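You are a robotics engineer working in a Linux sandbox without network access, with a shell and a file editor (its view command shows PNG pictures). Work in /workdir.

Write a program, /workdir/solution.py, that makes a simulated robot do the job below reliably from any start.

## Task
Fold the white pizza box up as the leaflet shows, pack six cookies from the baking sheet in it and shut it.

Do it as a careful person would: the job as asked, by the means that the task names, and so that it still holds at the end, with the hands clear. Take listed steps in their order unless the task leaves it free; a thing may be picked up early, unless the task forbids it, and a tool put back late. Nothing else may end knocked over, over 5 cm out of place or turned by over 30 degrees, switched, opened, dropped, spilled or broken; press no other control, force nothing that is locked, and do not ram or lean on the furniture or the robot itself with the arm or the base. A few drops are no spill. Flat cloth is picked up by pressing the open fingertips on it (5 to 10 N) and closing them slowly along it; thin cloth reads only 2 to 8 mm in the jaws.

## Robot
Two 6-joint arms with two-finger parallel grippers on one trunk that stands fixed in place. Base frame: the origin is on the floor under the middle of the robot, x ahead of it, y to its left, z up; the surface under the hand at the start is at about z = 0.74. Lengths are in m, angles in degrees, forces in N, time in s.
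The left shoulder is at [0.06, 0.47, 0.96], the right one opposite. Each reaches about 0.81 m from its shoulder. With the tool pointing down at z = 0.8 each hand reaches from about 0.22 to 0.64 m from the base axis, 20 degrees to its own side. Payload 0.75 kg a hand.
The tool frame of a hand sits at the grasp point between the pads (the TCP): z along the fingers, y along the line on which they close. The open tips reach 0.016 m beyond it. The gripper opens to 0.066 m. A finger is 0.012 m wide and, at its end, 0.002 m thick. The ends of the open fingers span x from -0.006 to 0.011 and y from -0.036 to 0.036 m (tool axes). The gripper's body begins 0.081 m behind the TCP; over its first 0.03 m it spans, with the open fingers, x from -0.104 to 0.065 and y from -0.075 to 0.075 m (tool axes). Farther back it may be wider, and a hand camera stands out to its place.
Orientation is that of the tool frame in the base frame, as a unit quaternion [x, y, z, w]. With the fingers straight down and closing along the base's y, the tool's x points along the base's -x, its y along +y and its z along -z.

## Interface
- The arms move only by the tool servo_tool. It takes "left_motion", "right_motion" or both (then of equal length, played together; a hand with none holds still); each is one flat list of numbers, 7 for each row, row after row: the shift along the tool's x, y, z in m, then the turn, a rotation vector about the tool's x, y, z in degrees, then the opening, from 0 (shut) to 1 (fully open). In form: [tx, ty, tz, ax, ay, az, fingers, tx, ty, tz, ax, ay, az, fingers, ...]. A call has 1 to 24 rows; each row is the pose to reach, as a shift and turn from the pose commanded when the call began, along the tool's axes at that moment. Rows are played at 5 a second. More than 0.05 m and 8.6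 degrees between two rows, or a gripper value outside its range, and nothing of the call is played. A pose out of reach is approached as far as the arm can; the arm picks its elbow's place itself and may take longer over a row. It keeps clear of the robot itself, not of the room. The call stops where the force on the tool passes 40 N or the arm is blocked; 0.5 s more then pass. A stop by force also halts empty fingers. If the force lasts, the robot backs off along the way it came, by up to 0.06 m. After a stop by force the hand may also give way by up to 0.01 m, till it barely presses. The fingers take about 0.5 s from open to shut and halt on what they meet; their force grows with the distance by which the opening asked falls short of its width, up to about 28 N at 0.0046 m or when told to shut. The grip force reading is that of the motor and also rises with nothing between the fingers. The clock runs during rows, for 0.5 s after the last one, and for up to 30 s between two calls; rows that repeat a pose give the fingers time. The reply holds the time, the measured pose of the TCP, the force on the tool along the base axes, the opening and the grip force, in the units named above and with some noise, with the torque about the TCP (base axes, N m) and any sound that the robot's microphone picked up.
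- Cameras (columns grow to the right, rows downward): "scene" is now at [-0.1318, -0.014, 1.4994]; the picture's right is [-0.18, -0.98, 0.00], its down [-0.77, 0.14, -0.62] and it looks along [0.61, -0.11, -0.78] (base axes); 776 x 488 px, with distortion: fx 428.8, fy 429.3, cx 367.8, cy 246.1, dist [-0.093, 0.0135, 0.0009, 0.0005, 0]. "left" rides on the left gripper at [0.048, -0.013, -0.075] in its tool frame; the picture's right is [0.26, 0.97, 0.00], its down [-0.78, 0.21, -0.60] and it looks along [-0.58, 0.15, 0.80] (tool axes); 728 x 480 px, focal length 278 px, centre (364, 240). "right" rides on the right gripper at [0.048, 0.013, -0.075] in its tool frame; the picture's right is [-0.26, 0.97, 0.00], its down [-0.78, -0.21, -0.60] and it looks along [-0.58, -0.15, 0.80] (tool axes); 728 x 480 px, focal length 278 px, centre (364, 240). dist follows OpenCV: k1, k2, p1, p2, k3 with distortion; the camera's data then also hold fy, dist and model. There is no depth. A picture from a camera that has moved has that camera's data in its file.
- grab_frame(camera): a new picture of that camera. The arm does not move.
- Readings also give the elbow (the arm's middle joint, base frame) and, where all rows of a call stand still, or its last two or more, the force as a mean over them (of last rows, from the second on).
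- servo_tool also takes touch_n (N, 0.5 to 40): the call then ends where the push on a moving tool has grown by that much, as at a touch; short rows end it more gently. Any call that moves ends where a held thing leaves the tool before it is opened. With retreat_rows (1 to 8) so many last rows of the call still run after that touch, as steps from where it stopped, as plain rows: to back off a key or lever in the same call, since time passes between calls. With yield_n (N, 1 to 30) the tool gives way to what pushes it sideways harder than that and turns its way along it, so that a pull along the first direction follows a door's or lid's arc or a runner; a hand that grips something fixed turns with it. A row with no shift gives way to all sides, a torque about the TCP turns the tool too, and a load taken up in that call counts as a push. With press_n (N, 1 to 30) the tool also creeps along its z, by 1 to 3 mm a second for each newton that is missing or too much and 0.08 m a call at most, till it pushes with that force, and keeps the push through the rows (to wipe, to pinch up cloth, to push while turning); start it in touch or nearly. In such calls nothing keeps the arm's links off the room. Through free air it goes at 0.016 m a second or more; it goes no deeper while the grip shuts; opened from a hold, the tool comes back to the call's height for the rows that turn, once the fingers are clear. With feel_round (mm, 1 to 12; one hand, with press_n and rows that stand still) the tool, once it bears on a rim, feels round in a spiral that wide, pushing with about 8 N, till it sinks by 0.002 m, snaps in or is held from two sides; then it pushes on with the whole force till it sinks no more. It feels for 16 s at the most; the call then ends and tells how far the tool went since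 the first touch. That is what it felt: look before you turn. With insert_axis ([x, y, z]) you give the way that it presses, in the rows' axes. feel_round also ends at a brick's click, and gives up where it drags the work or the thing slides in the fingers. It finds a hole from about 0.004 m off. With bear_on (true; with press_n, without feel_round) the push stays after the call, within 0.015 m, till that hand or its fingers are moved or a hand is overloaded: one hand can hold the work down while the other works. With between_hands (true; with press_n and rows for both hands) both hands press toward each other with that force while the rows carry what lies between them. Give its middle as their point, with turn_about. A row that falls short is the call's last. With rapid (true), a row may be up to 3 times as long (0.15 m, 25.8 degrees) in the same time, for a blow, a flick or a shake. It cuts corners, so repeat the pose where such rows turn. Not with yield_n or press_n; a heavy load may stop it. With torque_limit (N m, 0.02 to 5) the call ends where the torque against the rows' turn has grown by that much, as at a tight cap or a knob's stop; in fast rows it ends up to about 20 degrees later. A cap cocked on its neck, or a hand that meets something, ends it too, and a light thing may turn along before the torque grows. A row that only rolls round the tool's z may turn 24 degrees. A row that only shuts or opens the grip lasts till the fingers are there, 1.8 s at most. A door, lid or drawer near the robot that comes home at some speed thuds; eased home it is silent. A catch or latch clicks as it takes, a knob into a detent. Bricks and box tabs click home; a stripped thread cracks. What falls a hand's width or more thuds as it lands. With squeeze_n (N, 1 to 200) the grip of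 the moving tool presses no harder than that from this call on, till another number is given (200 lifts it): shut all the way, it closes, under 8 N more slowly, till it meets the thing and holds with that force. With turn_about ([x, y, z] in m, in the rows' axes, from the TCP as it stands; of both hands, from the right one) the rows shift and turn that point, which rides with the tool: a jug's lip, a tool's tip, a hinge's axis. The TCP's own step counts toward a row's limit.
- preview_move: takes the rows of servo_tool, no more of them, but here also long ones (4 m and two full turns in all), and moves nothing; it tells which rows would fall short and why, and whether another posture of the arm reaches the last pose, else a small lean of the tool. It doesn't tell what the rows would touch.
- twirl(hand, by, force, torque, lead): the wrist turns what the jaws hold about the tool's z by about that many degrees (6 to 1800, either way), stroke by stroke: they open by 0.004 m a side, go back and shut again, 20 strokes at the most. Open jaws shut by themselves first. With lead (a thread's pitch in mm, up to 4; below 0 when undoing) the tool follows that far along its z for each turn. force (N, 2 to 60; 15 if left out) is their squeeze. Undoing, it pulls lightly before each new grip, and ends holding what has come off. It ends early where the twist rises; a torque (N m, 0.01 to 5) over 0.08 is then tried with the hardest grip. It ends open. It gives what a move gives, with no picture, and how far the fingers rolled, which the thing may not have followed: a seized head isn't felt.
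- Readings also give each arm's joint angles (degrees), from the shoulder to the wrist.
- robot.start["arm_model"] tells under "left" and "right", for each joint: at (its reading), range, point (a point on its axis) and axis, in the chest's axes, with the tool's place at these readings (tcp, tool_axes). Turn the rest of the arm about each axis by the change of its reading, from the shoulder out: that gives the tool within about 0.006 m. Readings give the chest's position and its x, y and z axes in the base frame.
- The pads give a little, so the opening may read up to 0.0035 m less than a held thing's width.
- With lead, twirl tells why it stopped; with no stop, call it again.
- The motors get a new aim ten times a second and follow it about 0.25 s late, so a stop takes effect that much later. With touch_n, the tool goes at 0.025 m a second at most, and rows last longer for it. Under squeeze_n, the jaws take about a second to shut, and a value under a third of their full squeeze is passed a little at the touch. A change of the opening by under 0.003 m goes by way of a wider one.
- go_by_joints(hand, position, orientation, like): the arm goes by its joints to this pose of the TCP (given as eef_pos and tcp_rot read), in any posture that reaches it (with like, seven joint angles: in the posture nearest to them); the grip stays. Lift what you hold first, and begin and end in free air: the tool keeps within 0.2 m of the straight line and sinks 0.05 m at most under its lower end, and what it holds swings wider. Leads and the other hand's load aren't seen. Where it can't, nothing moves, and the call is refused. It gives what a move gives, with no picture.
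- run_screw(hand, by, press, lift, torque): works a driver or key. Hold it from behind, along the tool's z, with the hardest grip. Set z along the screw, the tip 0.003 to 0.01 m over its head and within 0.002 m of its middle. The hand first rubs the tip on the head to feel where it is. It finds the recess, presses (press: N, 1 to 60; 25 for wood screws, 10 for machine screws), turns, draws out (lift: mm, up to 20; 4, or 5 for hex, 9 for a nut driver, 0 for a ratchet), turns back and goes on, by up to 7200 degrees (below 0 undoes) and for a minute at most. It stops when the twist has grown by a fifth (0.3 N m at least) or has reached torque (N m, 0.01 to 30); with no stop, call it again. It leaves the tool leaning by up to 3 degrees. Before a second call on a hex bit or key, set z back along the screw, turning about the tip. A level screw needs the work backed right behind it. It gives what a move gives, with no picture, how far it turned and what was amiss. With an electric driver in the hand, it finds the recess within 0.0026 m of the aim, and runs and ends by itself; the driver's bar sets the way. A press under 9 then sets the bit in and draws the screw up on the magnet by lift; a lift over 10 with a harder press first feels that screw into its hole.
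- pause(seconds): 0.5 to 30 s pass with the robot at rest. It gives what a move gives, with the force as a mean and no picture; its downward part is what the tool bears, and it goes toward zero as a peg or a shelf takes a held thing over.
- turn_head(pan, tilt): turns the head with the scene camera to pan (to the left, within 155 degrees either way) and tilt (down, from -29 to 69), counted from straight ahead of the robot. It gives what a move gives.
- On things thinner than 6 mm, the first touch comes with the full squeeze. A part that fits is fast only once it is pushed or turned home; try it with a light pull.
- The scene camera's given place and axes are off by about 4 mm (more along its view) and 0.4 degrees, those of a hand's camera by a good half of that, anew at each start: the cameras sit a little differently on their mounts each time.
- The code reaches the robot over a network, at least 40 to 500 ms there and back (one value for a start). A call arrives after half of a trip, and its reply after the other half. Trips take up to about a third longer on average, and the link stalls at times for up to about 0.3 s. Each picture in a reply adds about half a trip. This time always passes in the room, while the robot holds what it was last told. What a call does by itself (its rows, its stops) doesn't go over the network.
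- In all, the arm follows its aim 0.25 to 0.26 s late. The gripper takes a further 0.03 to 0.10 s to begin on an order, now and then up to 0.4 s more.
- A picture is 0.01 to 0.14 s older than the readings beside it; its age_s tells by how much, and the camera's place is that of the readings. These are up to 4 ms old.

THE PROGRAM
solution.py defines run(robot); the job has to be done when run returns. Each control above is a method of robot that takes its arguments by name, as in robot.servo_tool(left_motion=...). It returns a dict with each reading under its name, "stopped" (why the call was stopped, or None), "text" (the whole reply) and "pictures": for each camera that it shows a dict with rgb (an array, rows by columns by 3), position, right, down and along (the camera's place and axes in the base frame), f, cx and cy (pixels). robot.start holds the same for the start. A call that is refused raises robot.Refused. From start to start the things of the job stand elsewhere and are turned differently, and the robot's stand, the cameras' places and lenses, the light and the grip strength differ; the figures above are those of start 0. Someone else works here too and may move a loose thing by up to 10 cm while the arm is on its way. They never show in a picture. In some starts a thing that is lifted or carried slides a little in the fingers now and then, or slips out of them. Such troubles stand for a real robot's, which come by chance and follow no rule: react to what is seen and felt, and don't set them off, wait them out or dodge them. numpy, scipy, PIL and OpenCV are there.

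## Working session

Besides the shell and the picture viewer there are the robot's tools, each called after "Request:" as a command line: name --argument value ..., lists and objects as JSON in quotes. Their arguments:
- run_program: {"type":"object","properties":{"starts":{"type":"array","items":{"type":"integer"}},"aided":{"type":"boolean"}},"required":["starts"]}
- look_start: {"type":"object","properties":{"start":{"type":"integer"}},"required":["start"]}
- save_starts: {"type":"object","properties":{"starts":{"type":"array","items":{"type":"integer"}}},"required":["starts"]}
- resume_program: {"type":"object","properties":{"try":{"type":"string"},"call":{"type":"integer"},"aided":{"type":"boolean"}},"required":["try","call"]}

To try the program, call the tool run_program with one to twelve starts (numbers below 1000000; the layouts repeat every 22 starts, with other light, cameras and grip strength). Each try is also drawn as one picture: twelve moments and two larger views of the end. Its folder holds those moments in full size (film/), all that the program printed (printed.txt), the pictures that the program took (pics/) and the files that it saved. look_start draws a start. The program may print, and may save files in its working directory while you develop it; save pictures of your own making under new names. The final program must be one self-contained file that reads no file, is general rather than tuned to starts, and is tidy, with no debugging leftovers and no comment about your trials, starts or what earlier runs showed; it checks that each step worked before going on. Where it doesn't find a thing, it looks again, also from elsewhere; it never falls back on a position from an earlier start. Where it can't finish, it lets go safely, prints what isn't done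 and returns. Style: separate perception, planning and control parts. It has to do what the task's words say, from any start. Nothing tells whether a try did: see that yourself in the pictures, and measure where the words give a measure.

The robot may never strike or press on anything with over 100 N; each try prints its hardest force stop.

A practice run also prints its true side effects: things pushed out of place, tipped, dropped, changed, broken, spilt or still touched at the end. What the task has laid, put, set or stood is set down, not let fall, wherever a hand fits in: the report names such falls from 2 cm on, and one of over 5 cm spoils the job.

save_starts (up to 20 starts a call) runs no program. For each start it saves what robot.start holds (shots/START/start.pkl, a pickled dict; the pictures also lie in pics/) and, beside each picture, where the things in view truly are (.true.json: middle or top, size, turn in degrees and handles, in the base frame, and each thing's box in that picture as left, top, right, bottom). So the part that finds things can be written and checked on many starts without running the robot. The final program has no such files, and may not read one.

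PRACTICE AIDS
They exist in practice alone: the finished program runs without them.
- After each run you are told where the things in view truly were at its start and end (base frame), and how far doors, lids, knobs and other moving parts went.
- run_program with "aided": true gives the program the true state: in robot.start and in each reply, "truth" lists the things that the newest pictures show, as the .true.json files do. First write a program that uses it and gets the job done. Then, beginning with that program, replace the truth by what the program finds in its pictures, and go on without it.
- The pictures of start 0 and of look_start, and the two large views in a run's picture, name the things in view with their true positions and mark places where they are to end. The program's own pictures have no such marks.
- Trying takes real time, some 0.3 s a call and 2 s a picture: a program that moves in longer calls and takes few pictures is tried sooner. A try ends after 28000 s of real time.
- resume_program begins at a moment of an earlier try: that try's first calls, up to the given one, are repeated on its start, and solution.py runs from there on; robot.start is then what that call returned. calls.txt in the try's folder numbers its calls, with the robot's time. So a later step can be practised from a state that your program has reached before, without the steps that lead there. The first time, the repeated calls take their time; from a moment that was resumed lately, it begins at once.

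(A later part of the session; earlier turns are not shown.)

```bash
cd /workdir && cat src/e_job.py
```

```text
# ============================================================================
# The job
# ============================================================================

# A flat flap follows the finger only if that reaches the table and lies flat on its edge. These are tried in turn:
# the hand's dip and twist, the pinning finger's distance from the crease (mm), the squeeze and the push (N).
FIRST_LIFTS = [(3.6, 0, 13, 14, 17), (3.8, 2, 9, 20, 21), (4.6, -2, 13, 14, 17), (3.6, 0, 20, 20, 21),
               (5.2, 2, 9, 20, 21), (2.9, 0, 9, 14, 17), (4.2, -3, 9, 20, 21), (3.6, 3, 13, 14, 17)]

# Locking the front wall, step by step: the push on its rim, and the squeeze and opening of the jaws that hold it.
LOCKING = [(10, 9, 0), (18, 9, 0), (26, 9, 0), (27, 4, 0), (28, 4, 0.014)]


class Unfinished(Exception):
    """A step could not be done in several tries."""


def front_guesses():
    """Shapes in which the front wall may rest: leaning out with the inner wall loose, or upright and rolled in."""
    loose = [(front, bend) for front in range(0, 76, 5) for bend in range(0, 141, 10) if front > 25 or bend < 30]
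    return [{"front": front, "rim": bend * (0.4 + bend / 1700), "inner": bend * (0.6 - bend / 1700)}
            for front, bend in loose + list(itertools.product((85, 90, 95), (170, 180)))]


def lid_guesses(flap, lowest=0, highest=186):
    """Shapes of the back wall and the lid, whose flap stands square once it is inside the tray."""
    return [{"lid": lid, "back": back, "flap": flap if back + lid < 170 else 90}
            for back in range(0, 91, 5) for lid in range(-6, 97, 4) if lowest <= back + lid <= highest]


class Job:
    def __init__(self, robot):
        self.link = Link(robot)
        self.arms = self.left, self.right = Arm(self.link, "left"), Arm(self.link, "right")
        self.eyes = Eyes(self.link, self.arms)
        self.planner = Planner(self.eyes.table, self.left, self.right)
        self.misses, self.bends = Counter(), Counter()
        self.pressed_home = self.tray_placed = False
        self.vacated = []       # places on the baking sheet from which the right hand has taken a cookie

    @property
    def box(self):
        return self.eyes.box

    def angle(self, *names):
        return sum(self.box.angles[name] for name in names)

    def run(self):
        self.survey()
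        self.calibrate()
        for name in sorted(SIDES, key=lambda side: self.raising_cost(side, self.box)):
            self.fold_up(name, 80)
        for name in ("left back ear", "right back ear", "left front ear", "right front ear"):
            self.fold_ear(name)
        self.fold_front()
        for name, goal in (("left wing", 88), ("flap", 68), ("right wing", 88)):
            self.fold_up(name, goal)
        self.pack()
        self.close_lid()

    # --- trying, looking and getting about ---

    def persist(self, what, done, act, tries, guesses=tuple):
        """Act until `done`; after a setback get clear, look afresh with these guesses, and go on from there."""
        for _ in range(tries):
            if done():
                return
            try:
                act()
            except Setback as setback:
                print(f"{what}: {setback}")
                self.stand_clear()
                self.look_afresh(what, guesses())
        if not done():
            raise Unfinished(what)

    def stand_clear(self):
        """The left hand goes first, since the right may be holding the box down for it."""
        for arm in self.arms * 2:
            if not arm.parked:
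                arm.withdraw()
            with contextlib.suppress(Setback):
                self.park(arm)

    def look_afresh(self, what, guesses):
        others = [angles_between(name, -2, 100, 4) for name in CREASES if self.angle(name) > 3
                  and name not in ("rim", "inner") and "ear" not in name
                  and not any(name in options[0] for options in guesses)]
        for y, more in ((None, []), (0, []), (200, []), (None, others), (100, others)):
            with contextlib.suppress(Setback):
                if y is not None:
                    height = (self.box.top() - TABLE) / MM + 90
                    plan = self.planner.leaning(self.right, self.box, [(x, y, height) for x in (0, 50, -50)], (180, 0))
                    self.travel(self.right, plan.poses(self.box)[0])
                self.eyes.look(None if y is None else self.right, list(guesses) + more, 6)
                return
        raise Unfinished(f"{what}: the box cannot be made out")

    def travel(self, arm, pose, hold=1):
        height = TABLE + 0.25 if self.box is None else max(TABLE + 0.09, self.box.top() + 0.045)
        arm.travel(pose, height, hold)

    def park(self, arm):
        if not arm.parked:
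            side = 1 if arm is self.left else -1
            self.travel(arm, Pose(vec(0.29, side * 0.46, 0.99), rot_z(-side * 30) @ DOWN, press=0), hold=0)
            arm.parked = True

    def make_way_for(self, arm):
        self.park(self.left if arm is self.right else self.right)

    def approach(self, plan, hover=None, alone=True):
        """Go to a plan's first pose, look again from there, and give its poses for the box as it is now."""
        if plan.cost >= 100:
            raise Setback("out of reach")
        if alone:
            self.make_way_for(plan.arm)
        for _ in range(3):
            before = self.box
            self.travel(plan.arm, (hover(before) if hover else plan.poses(before)[0])._replace(press=0))
            self.eyes.look(plan.arm)
            poses = plan.poses(self.box)
            if math.dist(before.middle, self.box.middle) < 0.012 and abs(before.yaw - self.box.yaw) < 4:
                return poses
            if self.planner.strain(plan.arm, poses) > max(plan.cost, 10) + 15:
                break
        raise Setback("the box has been moved")

    def pinch(self, arm, pose, squeeze=200):
        arm.reach(pose._replace(press=0))
        if not 0.3 * MM < arm.shut(squeeze) < 6 * MM:
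            raise Setback("the fingers missed the card")

    def arrange(self, cost_at):
        """Move the box, if need be, to where the next manoeuvre is easy."""
        plan = self.planner.place(self.box, cost_at)
        if plan is None:
            return
        arm, poses = plan.arm, self.approach(plan)
        if poses[1].press:
            arm.move([shifted(poses[1], UP * 8 * MM, press=0), shifted(poses[1], UP * MM, press=6, lever=0)])
            arm.move([shifted(poses[2], UP * MM, press=6)], step=0.006, hold=3)
            arm.lift(UP * 0.05)
            shift, spin = poses[2].tip - poses[1].tip, 0
        else:
            self.pinch(arm, poses[1])
            arm.move([shifted(poses[2], UP * MM, opening=0)], step=0.012, swing=3)
            arm.let_go(0.05, 0.04)
            spin = turn_of(poses[2].axes @ poses[1].axes.T)[2]
            shift = poses[2].tip + rot_z(spin) @ (self.box.middle - poses[1].tip) - self.box.middle
        self.eyes.box = self.box.placed(self.box.x + shift[0], self.box.y + shift[1], self.box.yaw + spin)
        self.eyes.look(arm, give=5)

    # --- finding the blank and calibrating the arms ---

    def survey(self):
        for arm in self.arms:
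            self.park(arm)
        for pan, tilt in ((-12, 54), (15, 54), (-35, 54), (-12, 42)):
            self.link.call("turn_head", pan=pan, tilt=tilt)
            if self.eyes.find_blank():
                return
        raise Unfinished("finding the flat box")

    def calibrate(self):
        stations = {self.right: ([(0, 30, 190, 0, 0), (20, -60, 110, 0, 0), (-50, 20, 110, 70, 15), (40, 60, 110, -60, 0),
                                  (-30, 240, 110, -100, 0), (-20, 150, 120, 180, 10)], 30),
                    self.left: ([(0, -150, 190, 90, 0), (30, -190, 120, 90, 0), (0, -120, 120, 140, 25),
                                 (50, -150, 120, 40, 10), (0, -80, 140, 180, 15)], -128)}
        for arm, (views, tap_y) in stations.items():
            todo, calibration = itertools.cycle(views), self.eyes.calibrations[arm]
            self.persist(f"calibrating the {arm.hand} arm", lambda: len(calibration.sights) >= len(views) - 1,
                         lambda: self.take_sight(arm, *next(todo)), 12)
            self.persist(f"touching down with the {arm.hand} hand", lambda: calibration.taps,
                         lambda: self.take_tap(arm, tap_y), 3)

    def take_sight(self, arm, x, y, z, yaw, lean):
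        points = [(x + dx, y + dy, z) for dy in (0, 40, -40) for dx in (0, 45, -45)]
        plan = self.planner.leaning(arm, self.box, points, [yaw + 180], lean)
        if plan.cost < 30:
            self.make_way_for(arm)
            self.travel(arm, plan.poses(self.box)[0]._replace(opening=OPEN))
            before = self.box
            self.eyes.look()
            if math.dist(before.middle, self.box.middle) < 3 * MM and abs(before.yaw - self.box.yaw) < 0.7:
                self.eyes.box = before
            self.eyes.sight(arm)

    def take_tap(self, arm, y):
        down = self.approach(self.planner.pin(arm, self.box, y))[1]
        arm.move([shifted(down, UP * 9 * MM, press=0)])
        for depth in vec(0, 4, 8) * MM:
            arm.move([shifted(down, -UP * depth, press=12, lever=0)], step=0.005, hold=2)
            if arm.true_pose().tip[2] > down.tip[2] - depth - 3 * MM:
                break
        self.eyes.calibrations[arm].tap(down.tip[2])
        arm.move([shifted(down, UP * rise, press=0) for rise in (0.004, 0.03)])

    # --- sides, wings and flap ---

    def raising_cost(self, name, box):
        """After strokes that did nothing, the box is better set square to the robot."""
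        cost = self.planner.overbend(box.bent({name: max(60, box.angles[name])}), name, quick=True).cost
        if box.angles[name] < 48:
            cost += self.planner.lever(box, name).cost + 0.2 * min(4, self.misses[name]) * abs(box.yaw - 180)
        return cost

    def fold_up(self, name, goal):
        def act():
            now = self.angle(name)
            if now >= 72 and "wing" in name:
                self.arrange(lambda box: self.planner.flatten(box, name).cost)
                return self.flatten(name)
            self.arrange(functools.partial(self.raising_cost, name))
            plan = self.planner.overbend(self.box, name) if now >= 48 else None
            if plan and now >= plan.option[1] - 17:
                return self.overbend(plan, name)
            return self.lever_up(name)

        def done():
            return self.angle(name) >= goal - 2 * min(4, self.bends[name])

        self.persist(f"folding the {name} up", done, act, 26, lambda: [angles_between(name, 0, 110)])

    def lever_up(self, name):
        plan = self.planner.lever(self.box, name)
        arm, lever = plan.arm, Lever(self.box, name, plan.option[1:])
        hover = lever.pose(0, OPEN, 0.012)
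        here = arm.aim()
        if math.dist(here.tip, hover.tip) > 0.04 or np.linalg.norm(turn_of(here.axes.T @ hover.axes)) > 10:
            self.approach(plan, lambda box: Lever(box, name, plan.option[1:]).pose(0, OPEN, 0.02))
            lever = Lever(self.box, name, plan.option[1:])
        try:
            self.stroke(arm, lever, name)
        except Stopped:
            self.misses[name, "force"] += 1
        here = arm.aim()
        arm.move([shifted(here, UP * 4 * MM, press=0), shifted(here, UP * 6 * MM, opening=OPEN),
                  lever.pose(0, OPEN, 0.012)], hold=0)
        highest = 14 if lever.angle < 3 else 50 if lever.angle < 12 else 85
        self.eyes.look(arm, [angles_between(name, max(0, lever.angle - 5), highest, 2)])
        self.misses[name] += self.angle(name) < (3 if lever.angle < 3 else lever.angle + 2)

    def stroke(self, arm, lever, name):
        """One roll of the hand; the flap springs part of the way back after it."""
        flat, low = lever.angle < 3, lever.angle < 7.5
        dip, lever.twist, inset, squeeze, press = (FIRST_LIFTS[self.misses[name] % len(FIRST_LIFTS)] if flat else
                                                   (2.4, 0, 26, 9, 16) if low else (1.7, 0, 26, 7, 15))
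        roll, lever.inset = -dip, min(lever.inset, inset * MM)
        press *= max(0.7, 0.88 ** self.misses[name, "force"])
        self.seat(arm, lever, roll, press)
        far = lever.axes[:, 0] @ outward(arm, lever.origin)
        inward = MM * (4 + 2 * far if flat else 2 + 2 * max(0, far) * low)
        peak = 26 + lever.angle if flat else 95 if lever.angle < 12 else 125
        most_roll = lever.most_roll(arm, 0.055 if lever.angle < 12 else 0.035, inward)
        rolls, widths, _ = lever.stroke(roll, peak, most_roll)
        grip = max(widths[-1] - (0.021 if flat else 0.014), 0.012)

        def pose(angle, shift, force):
            return lever.pose(angle, np.interp(angle, rolls, widths), 0, shift)._replace(opening=grip, press=force)

        def load(angle):
            return press + max(0, angle) * (0.45 if flat else 0.17)

        if flat:
            arm.move([pose(roll, 0, press)], hold=3, squeeze_n=8)
        arm.move([pose(roll, inward, press)], hold=2 if flat else 3, squeeze_n=squeeze)
        slid = np.clip(widths[0] - arm.width(), -4 * MM, (12 if flat else 4) * MM)
        widths, inward = widths - slid, inward - max(0, slid - 4 * MM) / 2
        end = rolls[-1]
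        up = (np.r_[roll + 0.4 * np.arange(1, 7), np.arange(roll + 3.4, end - 0.5, 1.2), end] if flat
              else np.r_[roll + 1, roll + 2.5, np.arange(roll + 4.5, end - 1, 3), end])
        arm.move([pose(angle, inward, load(angle)) for angle in up], hold=1 if flat else 4)
        down = np.linspace(end, roll + 3, int(end / 6) + 2)[1:]
        arm.move([pose(angle, 0, load(angle) * min(1, 0.2 + angle / 20)) for angle in down]
                 + [lever.pose(roll + 3, widths[0], MM)._replace(opening=grip), lever.pose(roll + 3, OPEN, MM)])

    def seat(self, arm, lever, roll, press):
        """Set the open fingers down astride the flap, and find the height at which they press as wanted."""
        arm.reach(lever.pose(roll, OPEN, 5 * MM))
        arm.move([lever.pose(roll, OPEN)._replace(press=0.77 * press)])
        true = arm.true_pose()
        pin = true.tip - true.axes[:, 1] * lever.sense * (arm.width() / 2 + MM)
        lever.rise = np.clip(pin[2] - lever.origin[2] - HALF_CARD, -3 * MM, 3 * MM)
        for wanted in (0.8 * press, press):
            force = arm.reading("force")[2]
            if wanted == press and press - 1 < force < 30:
                break
            lever.rise += MM * (np.clip((force - 28) / 4, 0, 2) - np.clip((wanted + 1 - force) / 3, 0, 2))
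            arm.move([lever.pose(roll, OPEN)._replace(press=press)])

    def overbend(self, plan, name):
        arm, poses = plan.arm, self.approach(plan)
        start, peak = plan.option[1:3]
        self.pinch(arm, poses[1])
        arm.move(poses[2:], step=0.012, swing=6, hold=2)
        self.link.wait(20 if name in SIDES else 8)
        self.bends[name] += 1
        arm.move([pose for pose, angle in zip(poses[:1:-1], np.linspace(peak, start, 9)) if angle > 0.6 * peak], hold=0)
        arm.let_go(0.04, 0.03)
        self.eyes.look(arm, [angles_between(name, 50, 100)])

    def flatten(self, name):
        plan = self.planner.flatten(self.box, name)
        arm, poses = plan.arm, self.approach(plan, lambda box: shifted(plan.poses(box)[0], UP * 0.012))
        arm.reach(shifted(poses[0], UP * 4 * MM, press=0))
        arm.move(poses[:1])
        arm.move(poses[1:], hold=2)
        self.link.wait(3)
        arm.move([shifted(pose, UP * 4 * MM, press=0) for pose in poses[-2:2:-1]]
                 + [shifted(poses[3], UP * 0.035, press=0)], hold=0)
        self.eyes.look(arm, [angles_between(name, 65, 112)])

    # --- ears and front ---

    def fold_ear(self, name):
        pinned = "back" in name

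        def cost_at(box):
            return self.planner.ear(box, name).cost + (self.planner.pin(self.left, box, -150).cost if pinned else 0)

        def act():
            if not (pinned and self.left.press):
                self.unpin()
                self.arrange(cost_at)
            if pinned and not self.left.press:
                down = self.approach(self.planner.pin(self.left, self.box, -150))[1]
                self.left.move([shifted(down, UP * 8 * MM, press=0)])
                self.left.move([shifted(down, UP * MM, press=10, lever=0)], step=0.003)
            plan = self.planner.ear(self.box, name)
            if pinned and plan.cost > 15 and not self.misses[name]:
                self.misses[name] += 1
                return self.unpin()
            arm, poses = plan.arm, self.approach(plan, alone=not pinned)
            self.pinch(arm, poses[1], 12)
            arm.move(poses[2:], step=0.012, swing=8, hold=2)
            self.link.wait(6)
            swung = ear_angles(self.box, name)[1:]
            arm.move([pose for pose, angle in zip(poses[2:], swung) if angle > 80][::-1], hold=0)
            arm.let_go(0.03, 0.035)
            self.eyes.look(arm, [angles_between(name, 50, 115)], 5)

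        self.persist(f"folding the {name} in", lambda: self.angle(name) >= (76 if pinned else 70), act, 6,
                     lambda: [angles_between(name, 0, 130)])

    def unpin(self):
        if self.left.press:
            self.left.lift(UP * 0.07)

    def fold_front(self):
        def act():
            if self.angle("front") < 28:
                self.arrange(lambda box: sum(plan.cost for plan in self.planner.scoop(box)))
                self.scoop_front()
            else:
                self.arrange(lambda box: sum(plan.cost for plan in self.planner.roll(box, quick=True)))
                self.roll_front()

        def locked():
            return self.pressed_home and self.angle("front") > 83 and self.angle("rim", "inner") > 160

        self.persist("folding the front wall and locking it", locked, act, 9, lambda: [front_guesses()])

    def scoop_front(self):
        lift, scoop = self.planner.scoop(self.box)
        grip = self.approach(lift)[1]
        poses = scoop.poses(self.box)
        self.pinch(self.right, grip)
        grip = grip._replace(opening=0)
        self.right.move([shifted(grip, UP * 0.036)], step=0.012)
        self.travel(self.left, poses[0])
        self.left.move(poses[1:3], step=0.012)
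        self.right.move([shifted(grip, UP * MM)], step=0.012)
        self.left.move(poses[3:7], step=0.02)
        self.left.move(poses[7:], step=0.02, hold=3)
        self.left.move([poses[-2], poses[-3], backed(poses[-3], 0.05)], hold=0)
        self.right.let_go(0.055, 0.04)
        self.eyes.look(self.left, [angles_between("front", 0, 70)], 5)

    def roll_front(self):
        hold, roll, _ = self.planner.roll(self.box)
        left, right = self.left, self.right
        grip = self.approach(hold)[1]
        self.pinch(right, grip)
        right.move([shifted(grip, -UP * MM, opening=0, lever=0)], hold=2)
        self.eyes.look(give=6)
        poses = self.approach(roll, alone=False)
        way, self.link.clicks, self.pressed_home = poses[:-4], 0, False
        left.push(way[1:5], step=0.008, swing=4, squeeze_n=200)
        for first in range(5, len(way) - 2, 2):
            left.push(way[first:min(first + 2, len(way) - 2)], step=0.008, swing=4)
        left.descend(way[-2:], step=0.008, swing=4)
        self.squeeze_front(poses[-4:])
        squeezing = left.aim()
        right.move([grip._replace(opening=0, press=0)])
        right.let_go(0.055, 0.04)
        left.descend([shifted(squeezing, -UP * 1.5 * MM)], step=0.004)
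        self.eyes.box = self.box.bent({"front": 90, "rim": 90, "inner": 88, "left side": 89, "right side": 89})
        self.lock_front()
        self.eyes.look(left, [front_guesses()])

    def squeeze_front(self, poses):
        """Shut the rolled wall between the left hand's fingers; a finger that rose would drag it open again."""
        for attempt in range(2):
            self.left.descend(poses[attempt:2], step=0.005, swing=4, hold=2, squeeze_n=200)
            self.left.descend(poses[2:], step=0.004)
            if 0.006 < self.left.shut() < 0.0105:
                return
        raise Setback("the inner wall did not roll in")

    def lock_front(self):
        """The right hand presses the wall home by its rim, while the left keeps it shut."""
        left, right, rounds = self.left, self.right, 0
        for inward in vec(0, -2.5, 2.5, 0) * MM:
            with contextlib.suppress(Setback):
                self.eyes.look(right)
            down = self.approach(self.planner.lock(self.box, left.body()), alone=False)[1]
            with contextlib.suppress(Stopped):
                self.pressed_home = self.press_front_home(shifted(down, self.box.axes[:, 1] * inward))
                rounds += 1
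            if self.pressed_home:
                break
            left.shut()
            right.lift(UP * 0.03)
        self.pressed_home |= rounds >= 2
        right.lift(UP * 0.035 + self.box.axes[:, 1] * 0.06)
        left.let_go(0.04, 0.06)

    def press_front_home(self, down):
        """Press harder while the left hand's grip eases; True if the tabs are heard or felt to go into their slots."""
        left, right, grip, depths = self.left, self.right, None, []
        right.reach(shifted(down, UP * 5 * MM, press=0))
        for press, *eased in LOCKING:
            if eased != grip:
                squeeze, opening = grip = eased
                left.push([left.aim()._replace(opening=opening)], hold=2, squeeze_n=squeeze)
            right.push([down._replace(press=press)], hold=2)
            depths.append(down.tip[2] - right.true_pose().tip[2])
            if not -5 * MM < depths[-1] < 8 * MM:
                raise Stopped("the finger missed the rim")
        return bool(self.link.clicks or depths[-1] > min(2.5 * MM, depths[1] + 2.3 * MM))

    # --- cookies ---

    def packed(self):
        return [top for top in self.eyes.cookies if self.box.holds(top)]

    def pack(self):
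        self.persist("placing the tray for packing", lambda: self.tray_placed, self.place_tray, 3)
        self.persist("packing six cookies", lambda: len(self.packed()) >= 6, self.pack_one, 20)

    def place_tray(self):
        self.arrange(lambda box: self.planner.packing_cost(box) + self.planner.closing_cost(box))
        self.tray_placed = True

    def take_stock(self):
        for arm in self.arms:
            self.park(arm)
        self.eyes.count_cookies(self.eyes.look().views[0])

    def pack_one(self):
        """Bring one cookie to the next free place, or to where the right hand can take it over from the left."""
        self.take_stock()
        inside, slots = self.packed(), slot_tops(self.box)
        free = [slot for slot in slots if all(math.dist(slot, top) > 0.032 for top in inside)]
        loose = sorted((top for top in self.eyes.cookies if not self.box.holds(top)), key=lambda top: top[1])
        if len(inside) >= 6:
            return
        if not free or not loose:
            raise Setback("no cookie or no room for one can be seen")
        relayed = [top for top in inside if math.dist(top, slots[-1]) < 0.032]
        walls = tray_balls(self.box, [top for top in inside if math.dist(top, slots[-1]) >= 0.032])
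        ways = [(0, self.left, loose[0], free[0]), (2, self.right, loose[0], free[0])]
        ways += [(-20, self.right, top, free[0]) for top in relayed] or [(12, self.left, loose[0], free[-1])]
        ways += [(10, self.left, loose[0], spot) for spot in self.vacated
                 if spot[1] < loose[0][1] - 0.02 and math.dist(spot, loose[0]) > 0.05]
        take, top, put, goal = self.planner.transfer(ways, walls)
        self.move_cookie(take, top, put, goal)
        if take.arm is self.right and take.cost < 8 and not self.box.holds(top):
            self.vacated.append(top)

    def move_cookie(self, take, top, put, goal):
        arm = take.arm
        self.travel(arm, take.poses(top)[0]._replace(opening=OPEN))
        seen = self.eyes.cookies_near(self.eyes.hand_view(arm)[0], top, 0.07)
        if not seen or math.dist(seen[0], top) > 0.025:
            raise Setback("the cookie is not where it was")
        above, grip = take.poses(seen[0])
        opening = 0.06 if self.box.holds(top) else OPEN
        arm.reach(shifted(grip, UP * 0.025, opening=opening))
        arm.reach(grip._replace(opening=opening))
        if not 0.045 < arm.shut(9, 0.04) < 0.053:
            raise Setback("the cookie is not between the fingers")
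        self.set_cookie_down(put, goal + UP * COOKIE_RADIUS * abs(sin(put.option[0] - take.option[0])))

    def set_cookie_down(self, put, top):
        arm, before, view = put.arm, self.box, None
        self.travel(arm, put.poses(top)[0]._replace(opening=None))
        with contextlib.suppress(Setback):
            view = self.eyes.look(arm).views[1]
        if arm.width() < 0.044:
            raise Setback("the cookie has slipped out of the fingers")
        if before.holds(top):
            top = self.box.at(*before.local(top))
        if math.dist(before.middle, self.box.middle) > 0.012:
            self.travel(arm, put.poses(top)[0]._replace(opening=None))
        elif view:
            held = top + arm.true_pose().tip - put.poses(top)[1].tip
            for seen in self.eyes.cookies_near(view, held, 0.045)[:1]:
                top = top - np.clip(seen - held, -6 * MM, 6 * MM)
        above, down = (pose._replace(opening=None) for pose in put.poses(top))
        arm.move([above], hold=0)
        arm.reach(shifted(down, UP * 7 * MM), step=0.015)
        with contextlib.suppress(Stopped):
            arm.move([down], step=1.5 * MM, touch_n=6)
        here = arm.aim()
        arm.move([here._replace(opening=0.056)], hold=2)
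        arm.move([shifted(here, UP * 0.065)], hold=0)

    # --- lid ---

    def close_lid(self):
        flap = self.angle("flap")

        def act():
            if self.angle("back", "lid") < 20:
                self.arrange(self.planner.closing_cost)
            self.anchor()
            if self.angle("back", "lid") < 20:
                self.raise_lid(flap)
            self.sweep_lid()
            self.tuck_lid(flap)

        self.persist("shutting the lid", lambda: self.angle("back", "lid") > 174 and self.angle("back") > 78, act, 4,
                     lambda: [lid_guesses(flap)])

    def anchor(self):
        down = self.approach(self.planner.anchor(self.box))[1]
        self.left.reach(shifted(down, UP * 5 * MM, press=0))
        self.left.move([down])

    def raise_lid(self, flap):
        poses = self.approach(self.planner.raise_lid(self.box, self.left.body()), alone=False)
        self.pinch(self.right, poses[1], 8)
        self.right.move(poses[2:], step=0.015, swing=5, hold=5)
        self.link.wait(5)
        self.right.move(poses[-2:4:-1], step=0.02, hold=0)
        self.right.let_go(0.03, 0.05)
        self.eyes.box = self.box.bent({"back": 30})
        self.park(self.right)
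        self.eyes.look(None, [lid_guesses(flap, 0, 100)])

    def sweep_lid(self):
        poses = self.planner.sweep(self.box).poses(self.box)
        self.travel(self.right, poses[0])
        for part in (poses[1:5], poses[5:8], poses[8:11]):
            self.right.move(part, step=0.015, hold=2)
        self.left.lift(UP * 0.07 - self.box.axes[:, 1] * 0.08)
        self.right.move(poses[11:], step=0.01, hold=2)
        self.eyes.box = self.box.bent({"back": 90, "lid": sweep_stages(self.box)[-1][1] - 91})

    def tuck_lid(self, flap):
        left, right, expected = self.left, self.right, self.angle("back", "lid")
        plan = self.planner.tuck(self.box, right.body())
        left.travel(plan.poses(self.box)[0], TABLE + 0.15)
        self.eyes.look(left, [lid_guesses(flap, 120, 169)])
        if self.angle("back", "lid") < expected - 9:
            raise Setback("the wings did not go inside the tray")
        box = self.box
        poses, toward_lid = plan.poses(box), box.axes[:, 1]
        left.move(poses[:1])
        left.reach(poses[1], 4 * MM, step=0.008)
        above, low, behind = self.planner.backstop(box, plan.body(box, 3)).poses(box)
        right.move([shifted(backed(right.aim(), 0.03), toward_lid * 0.04)], hold=0)
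        right.travel(above, TABLE + 0.11, hold=0)
        right.move([low])
        right.reach(behind, step=0.008)
        for pose in poses[2:4] + poses[3:4]:
            left.push([pose], step=0.005, hold=2)
        self.check_flap()
        for pose in poses[4:]:
            left.push([pose], step=0.005, hold=2)
        for ahead in (0.005, 0.012):
            if left.true_pose().tip[2] > poses[-1].tip[2] + 4 * MM:
                here = shifted(left.true_pose(), UP * 2 * MM - toward_lid * ahead)
                left.push([here, shifted(poses[-1], -toward_lid * ahead)], step=0.005, hold=2)
        self.link.wait(20)
        left.lift(UP * 0.08)
        right.move([shifted(right.aim(), toward_lid * back + UP * rise) for back, rise in ((0.01, 0), (0.03, 0.08))])
        self.eyes.box = box.bent({"back": 90, "lid": 90, "flap": 90})
        for arm in self.arms:
            self.park(arm)
        self.eyes.look(None, [lid_guesses(flap)])

    def check_flap(self):
        """Pressing down on a flap that is still over the front wall would bend it open for good."""
        with contextlib.suppress(Setback):
            self.eyes.look(self.left, [[{"back": 88, "lid": lid, "flap": flap}
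                                        for lid in range(66, 87, 2) for flap in range(55, 116, 6)]])
            if self.angle("flap") < 0 and self.misses["tuck"] < 2:
                self.misses["tuck"] += 1


def run(robot):
    job = Job(robot)
    try:
        job.run()
        print("Done: the box is folded, packed with six cookies and shut.")
    except (Unfinished, Setback) as reason:
        print(f"Not done: {reason}.")
    job.stand_clear()
```

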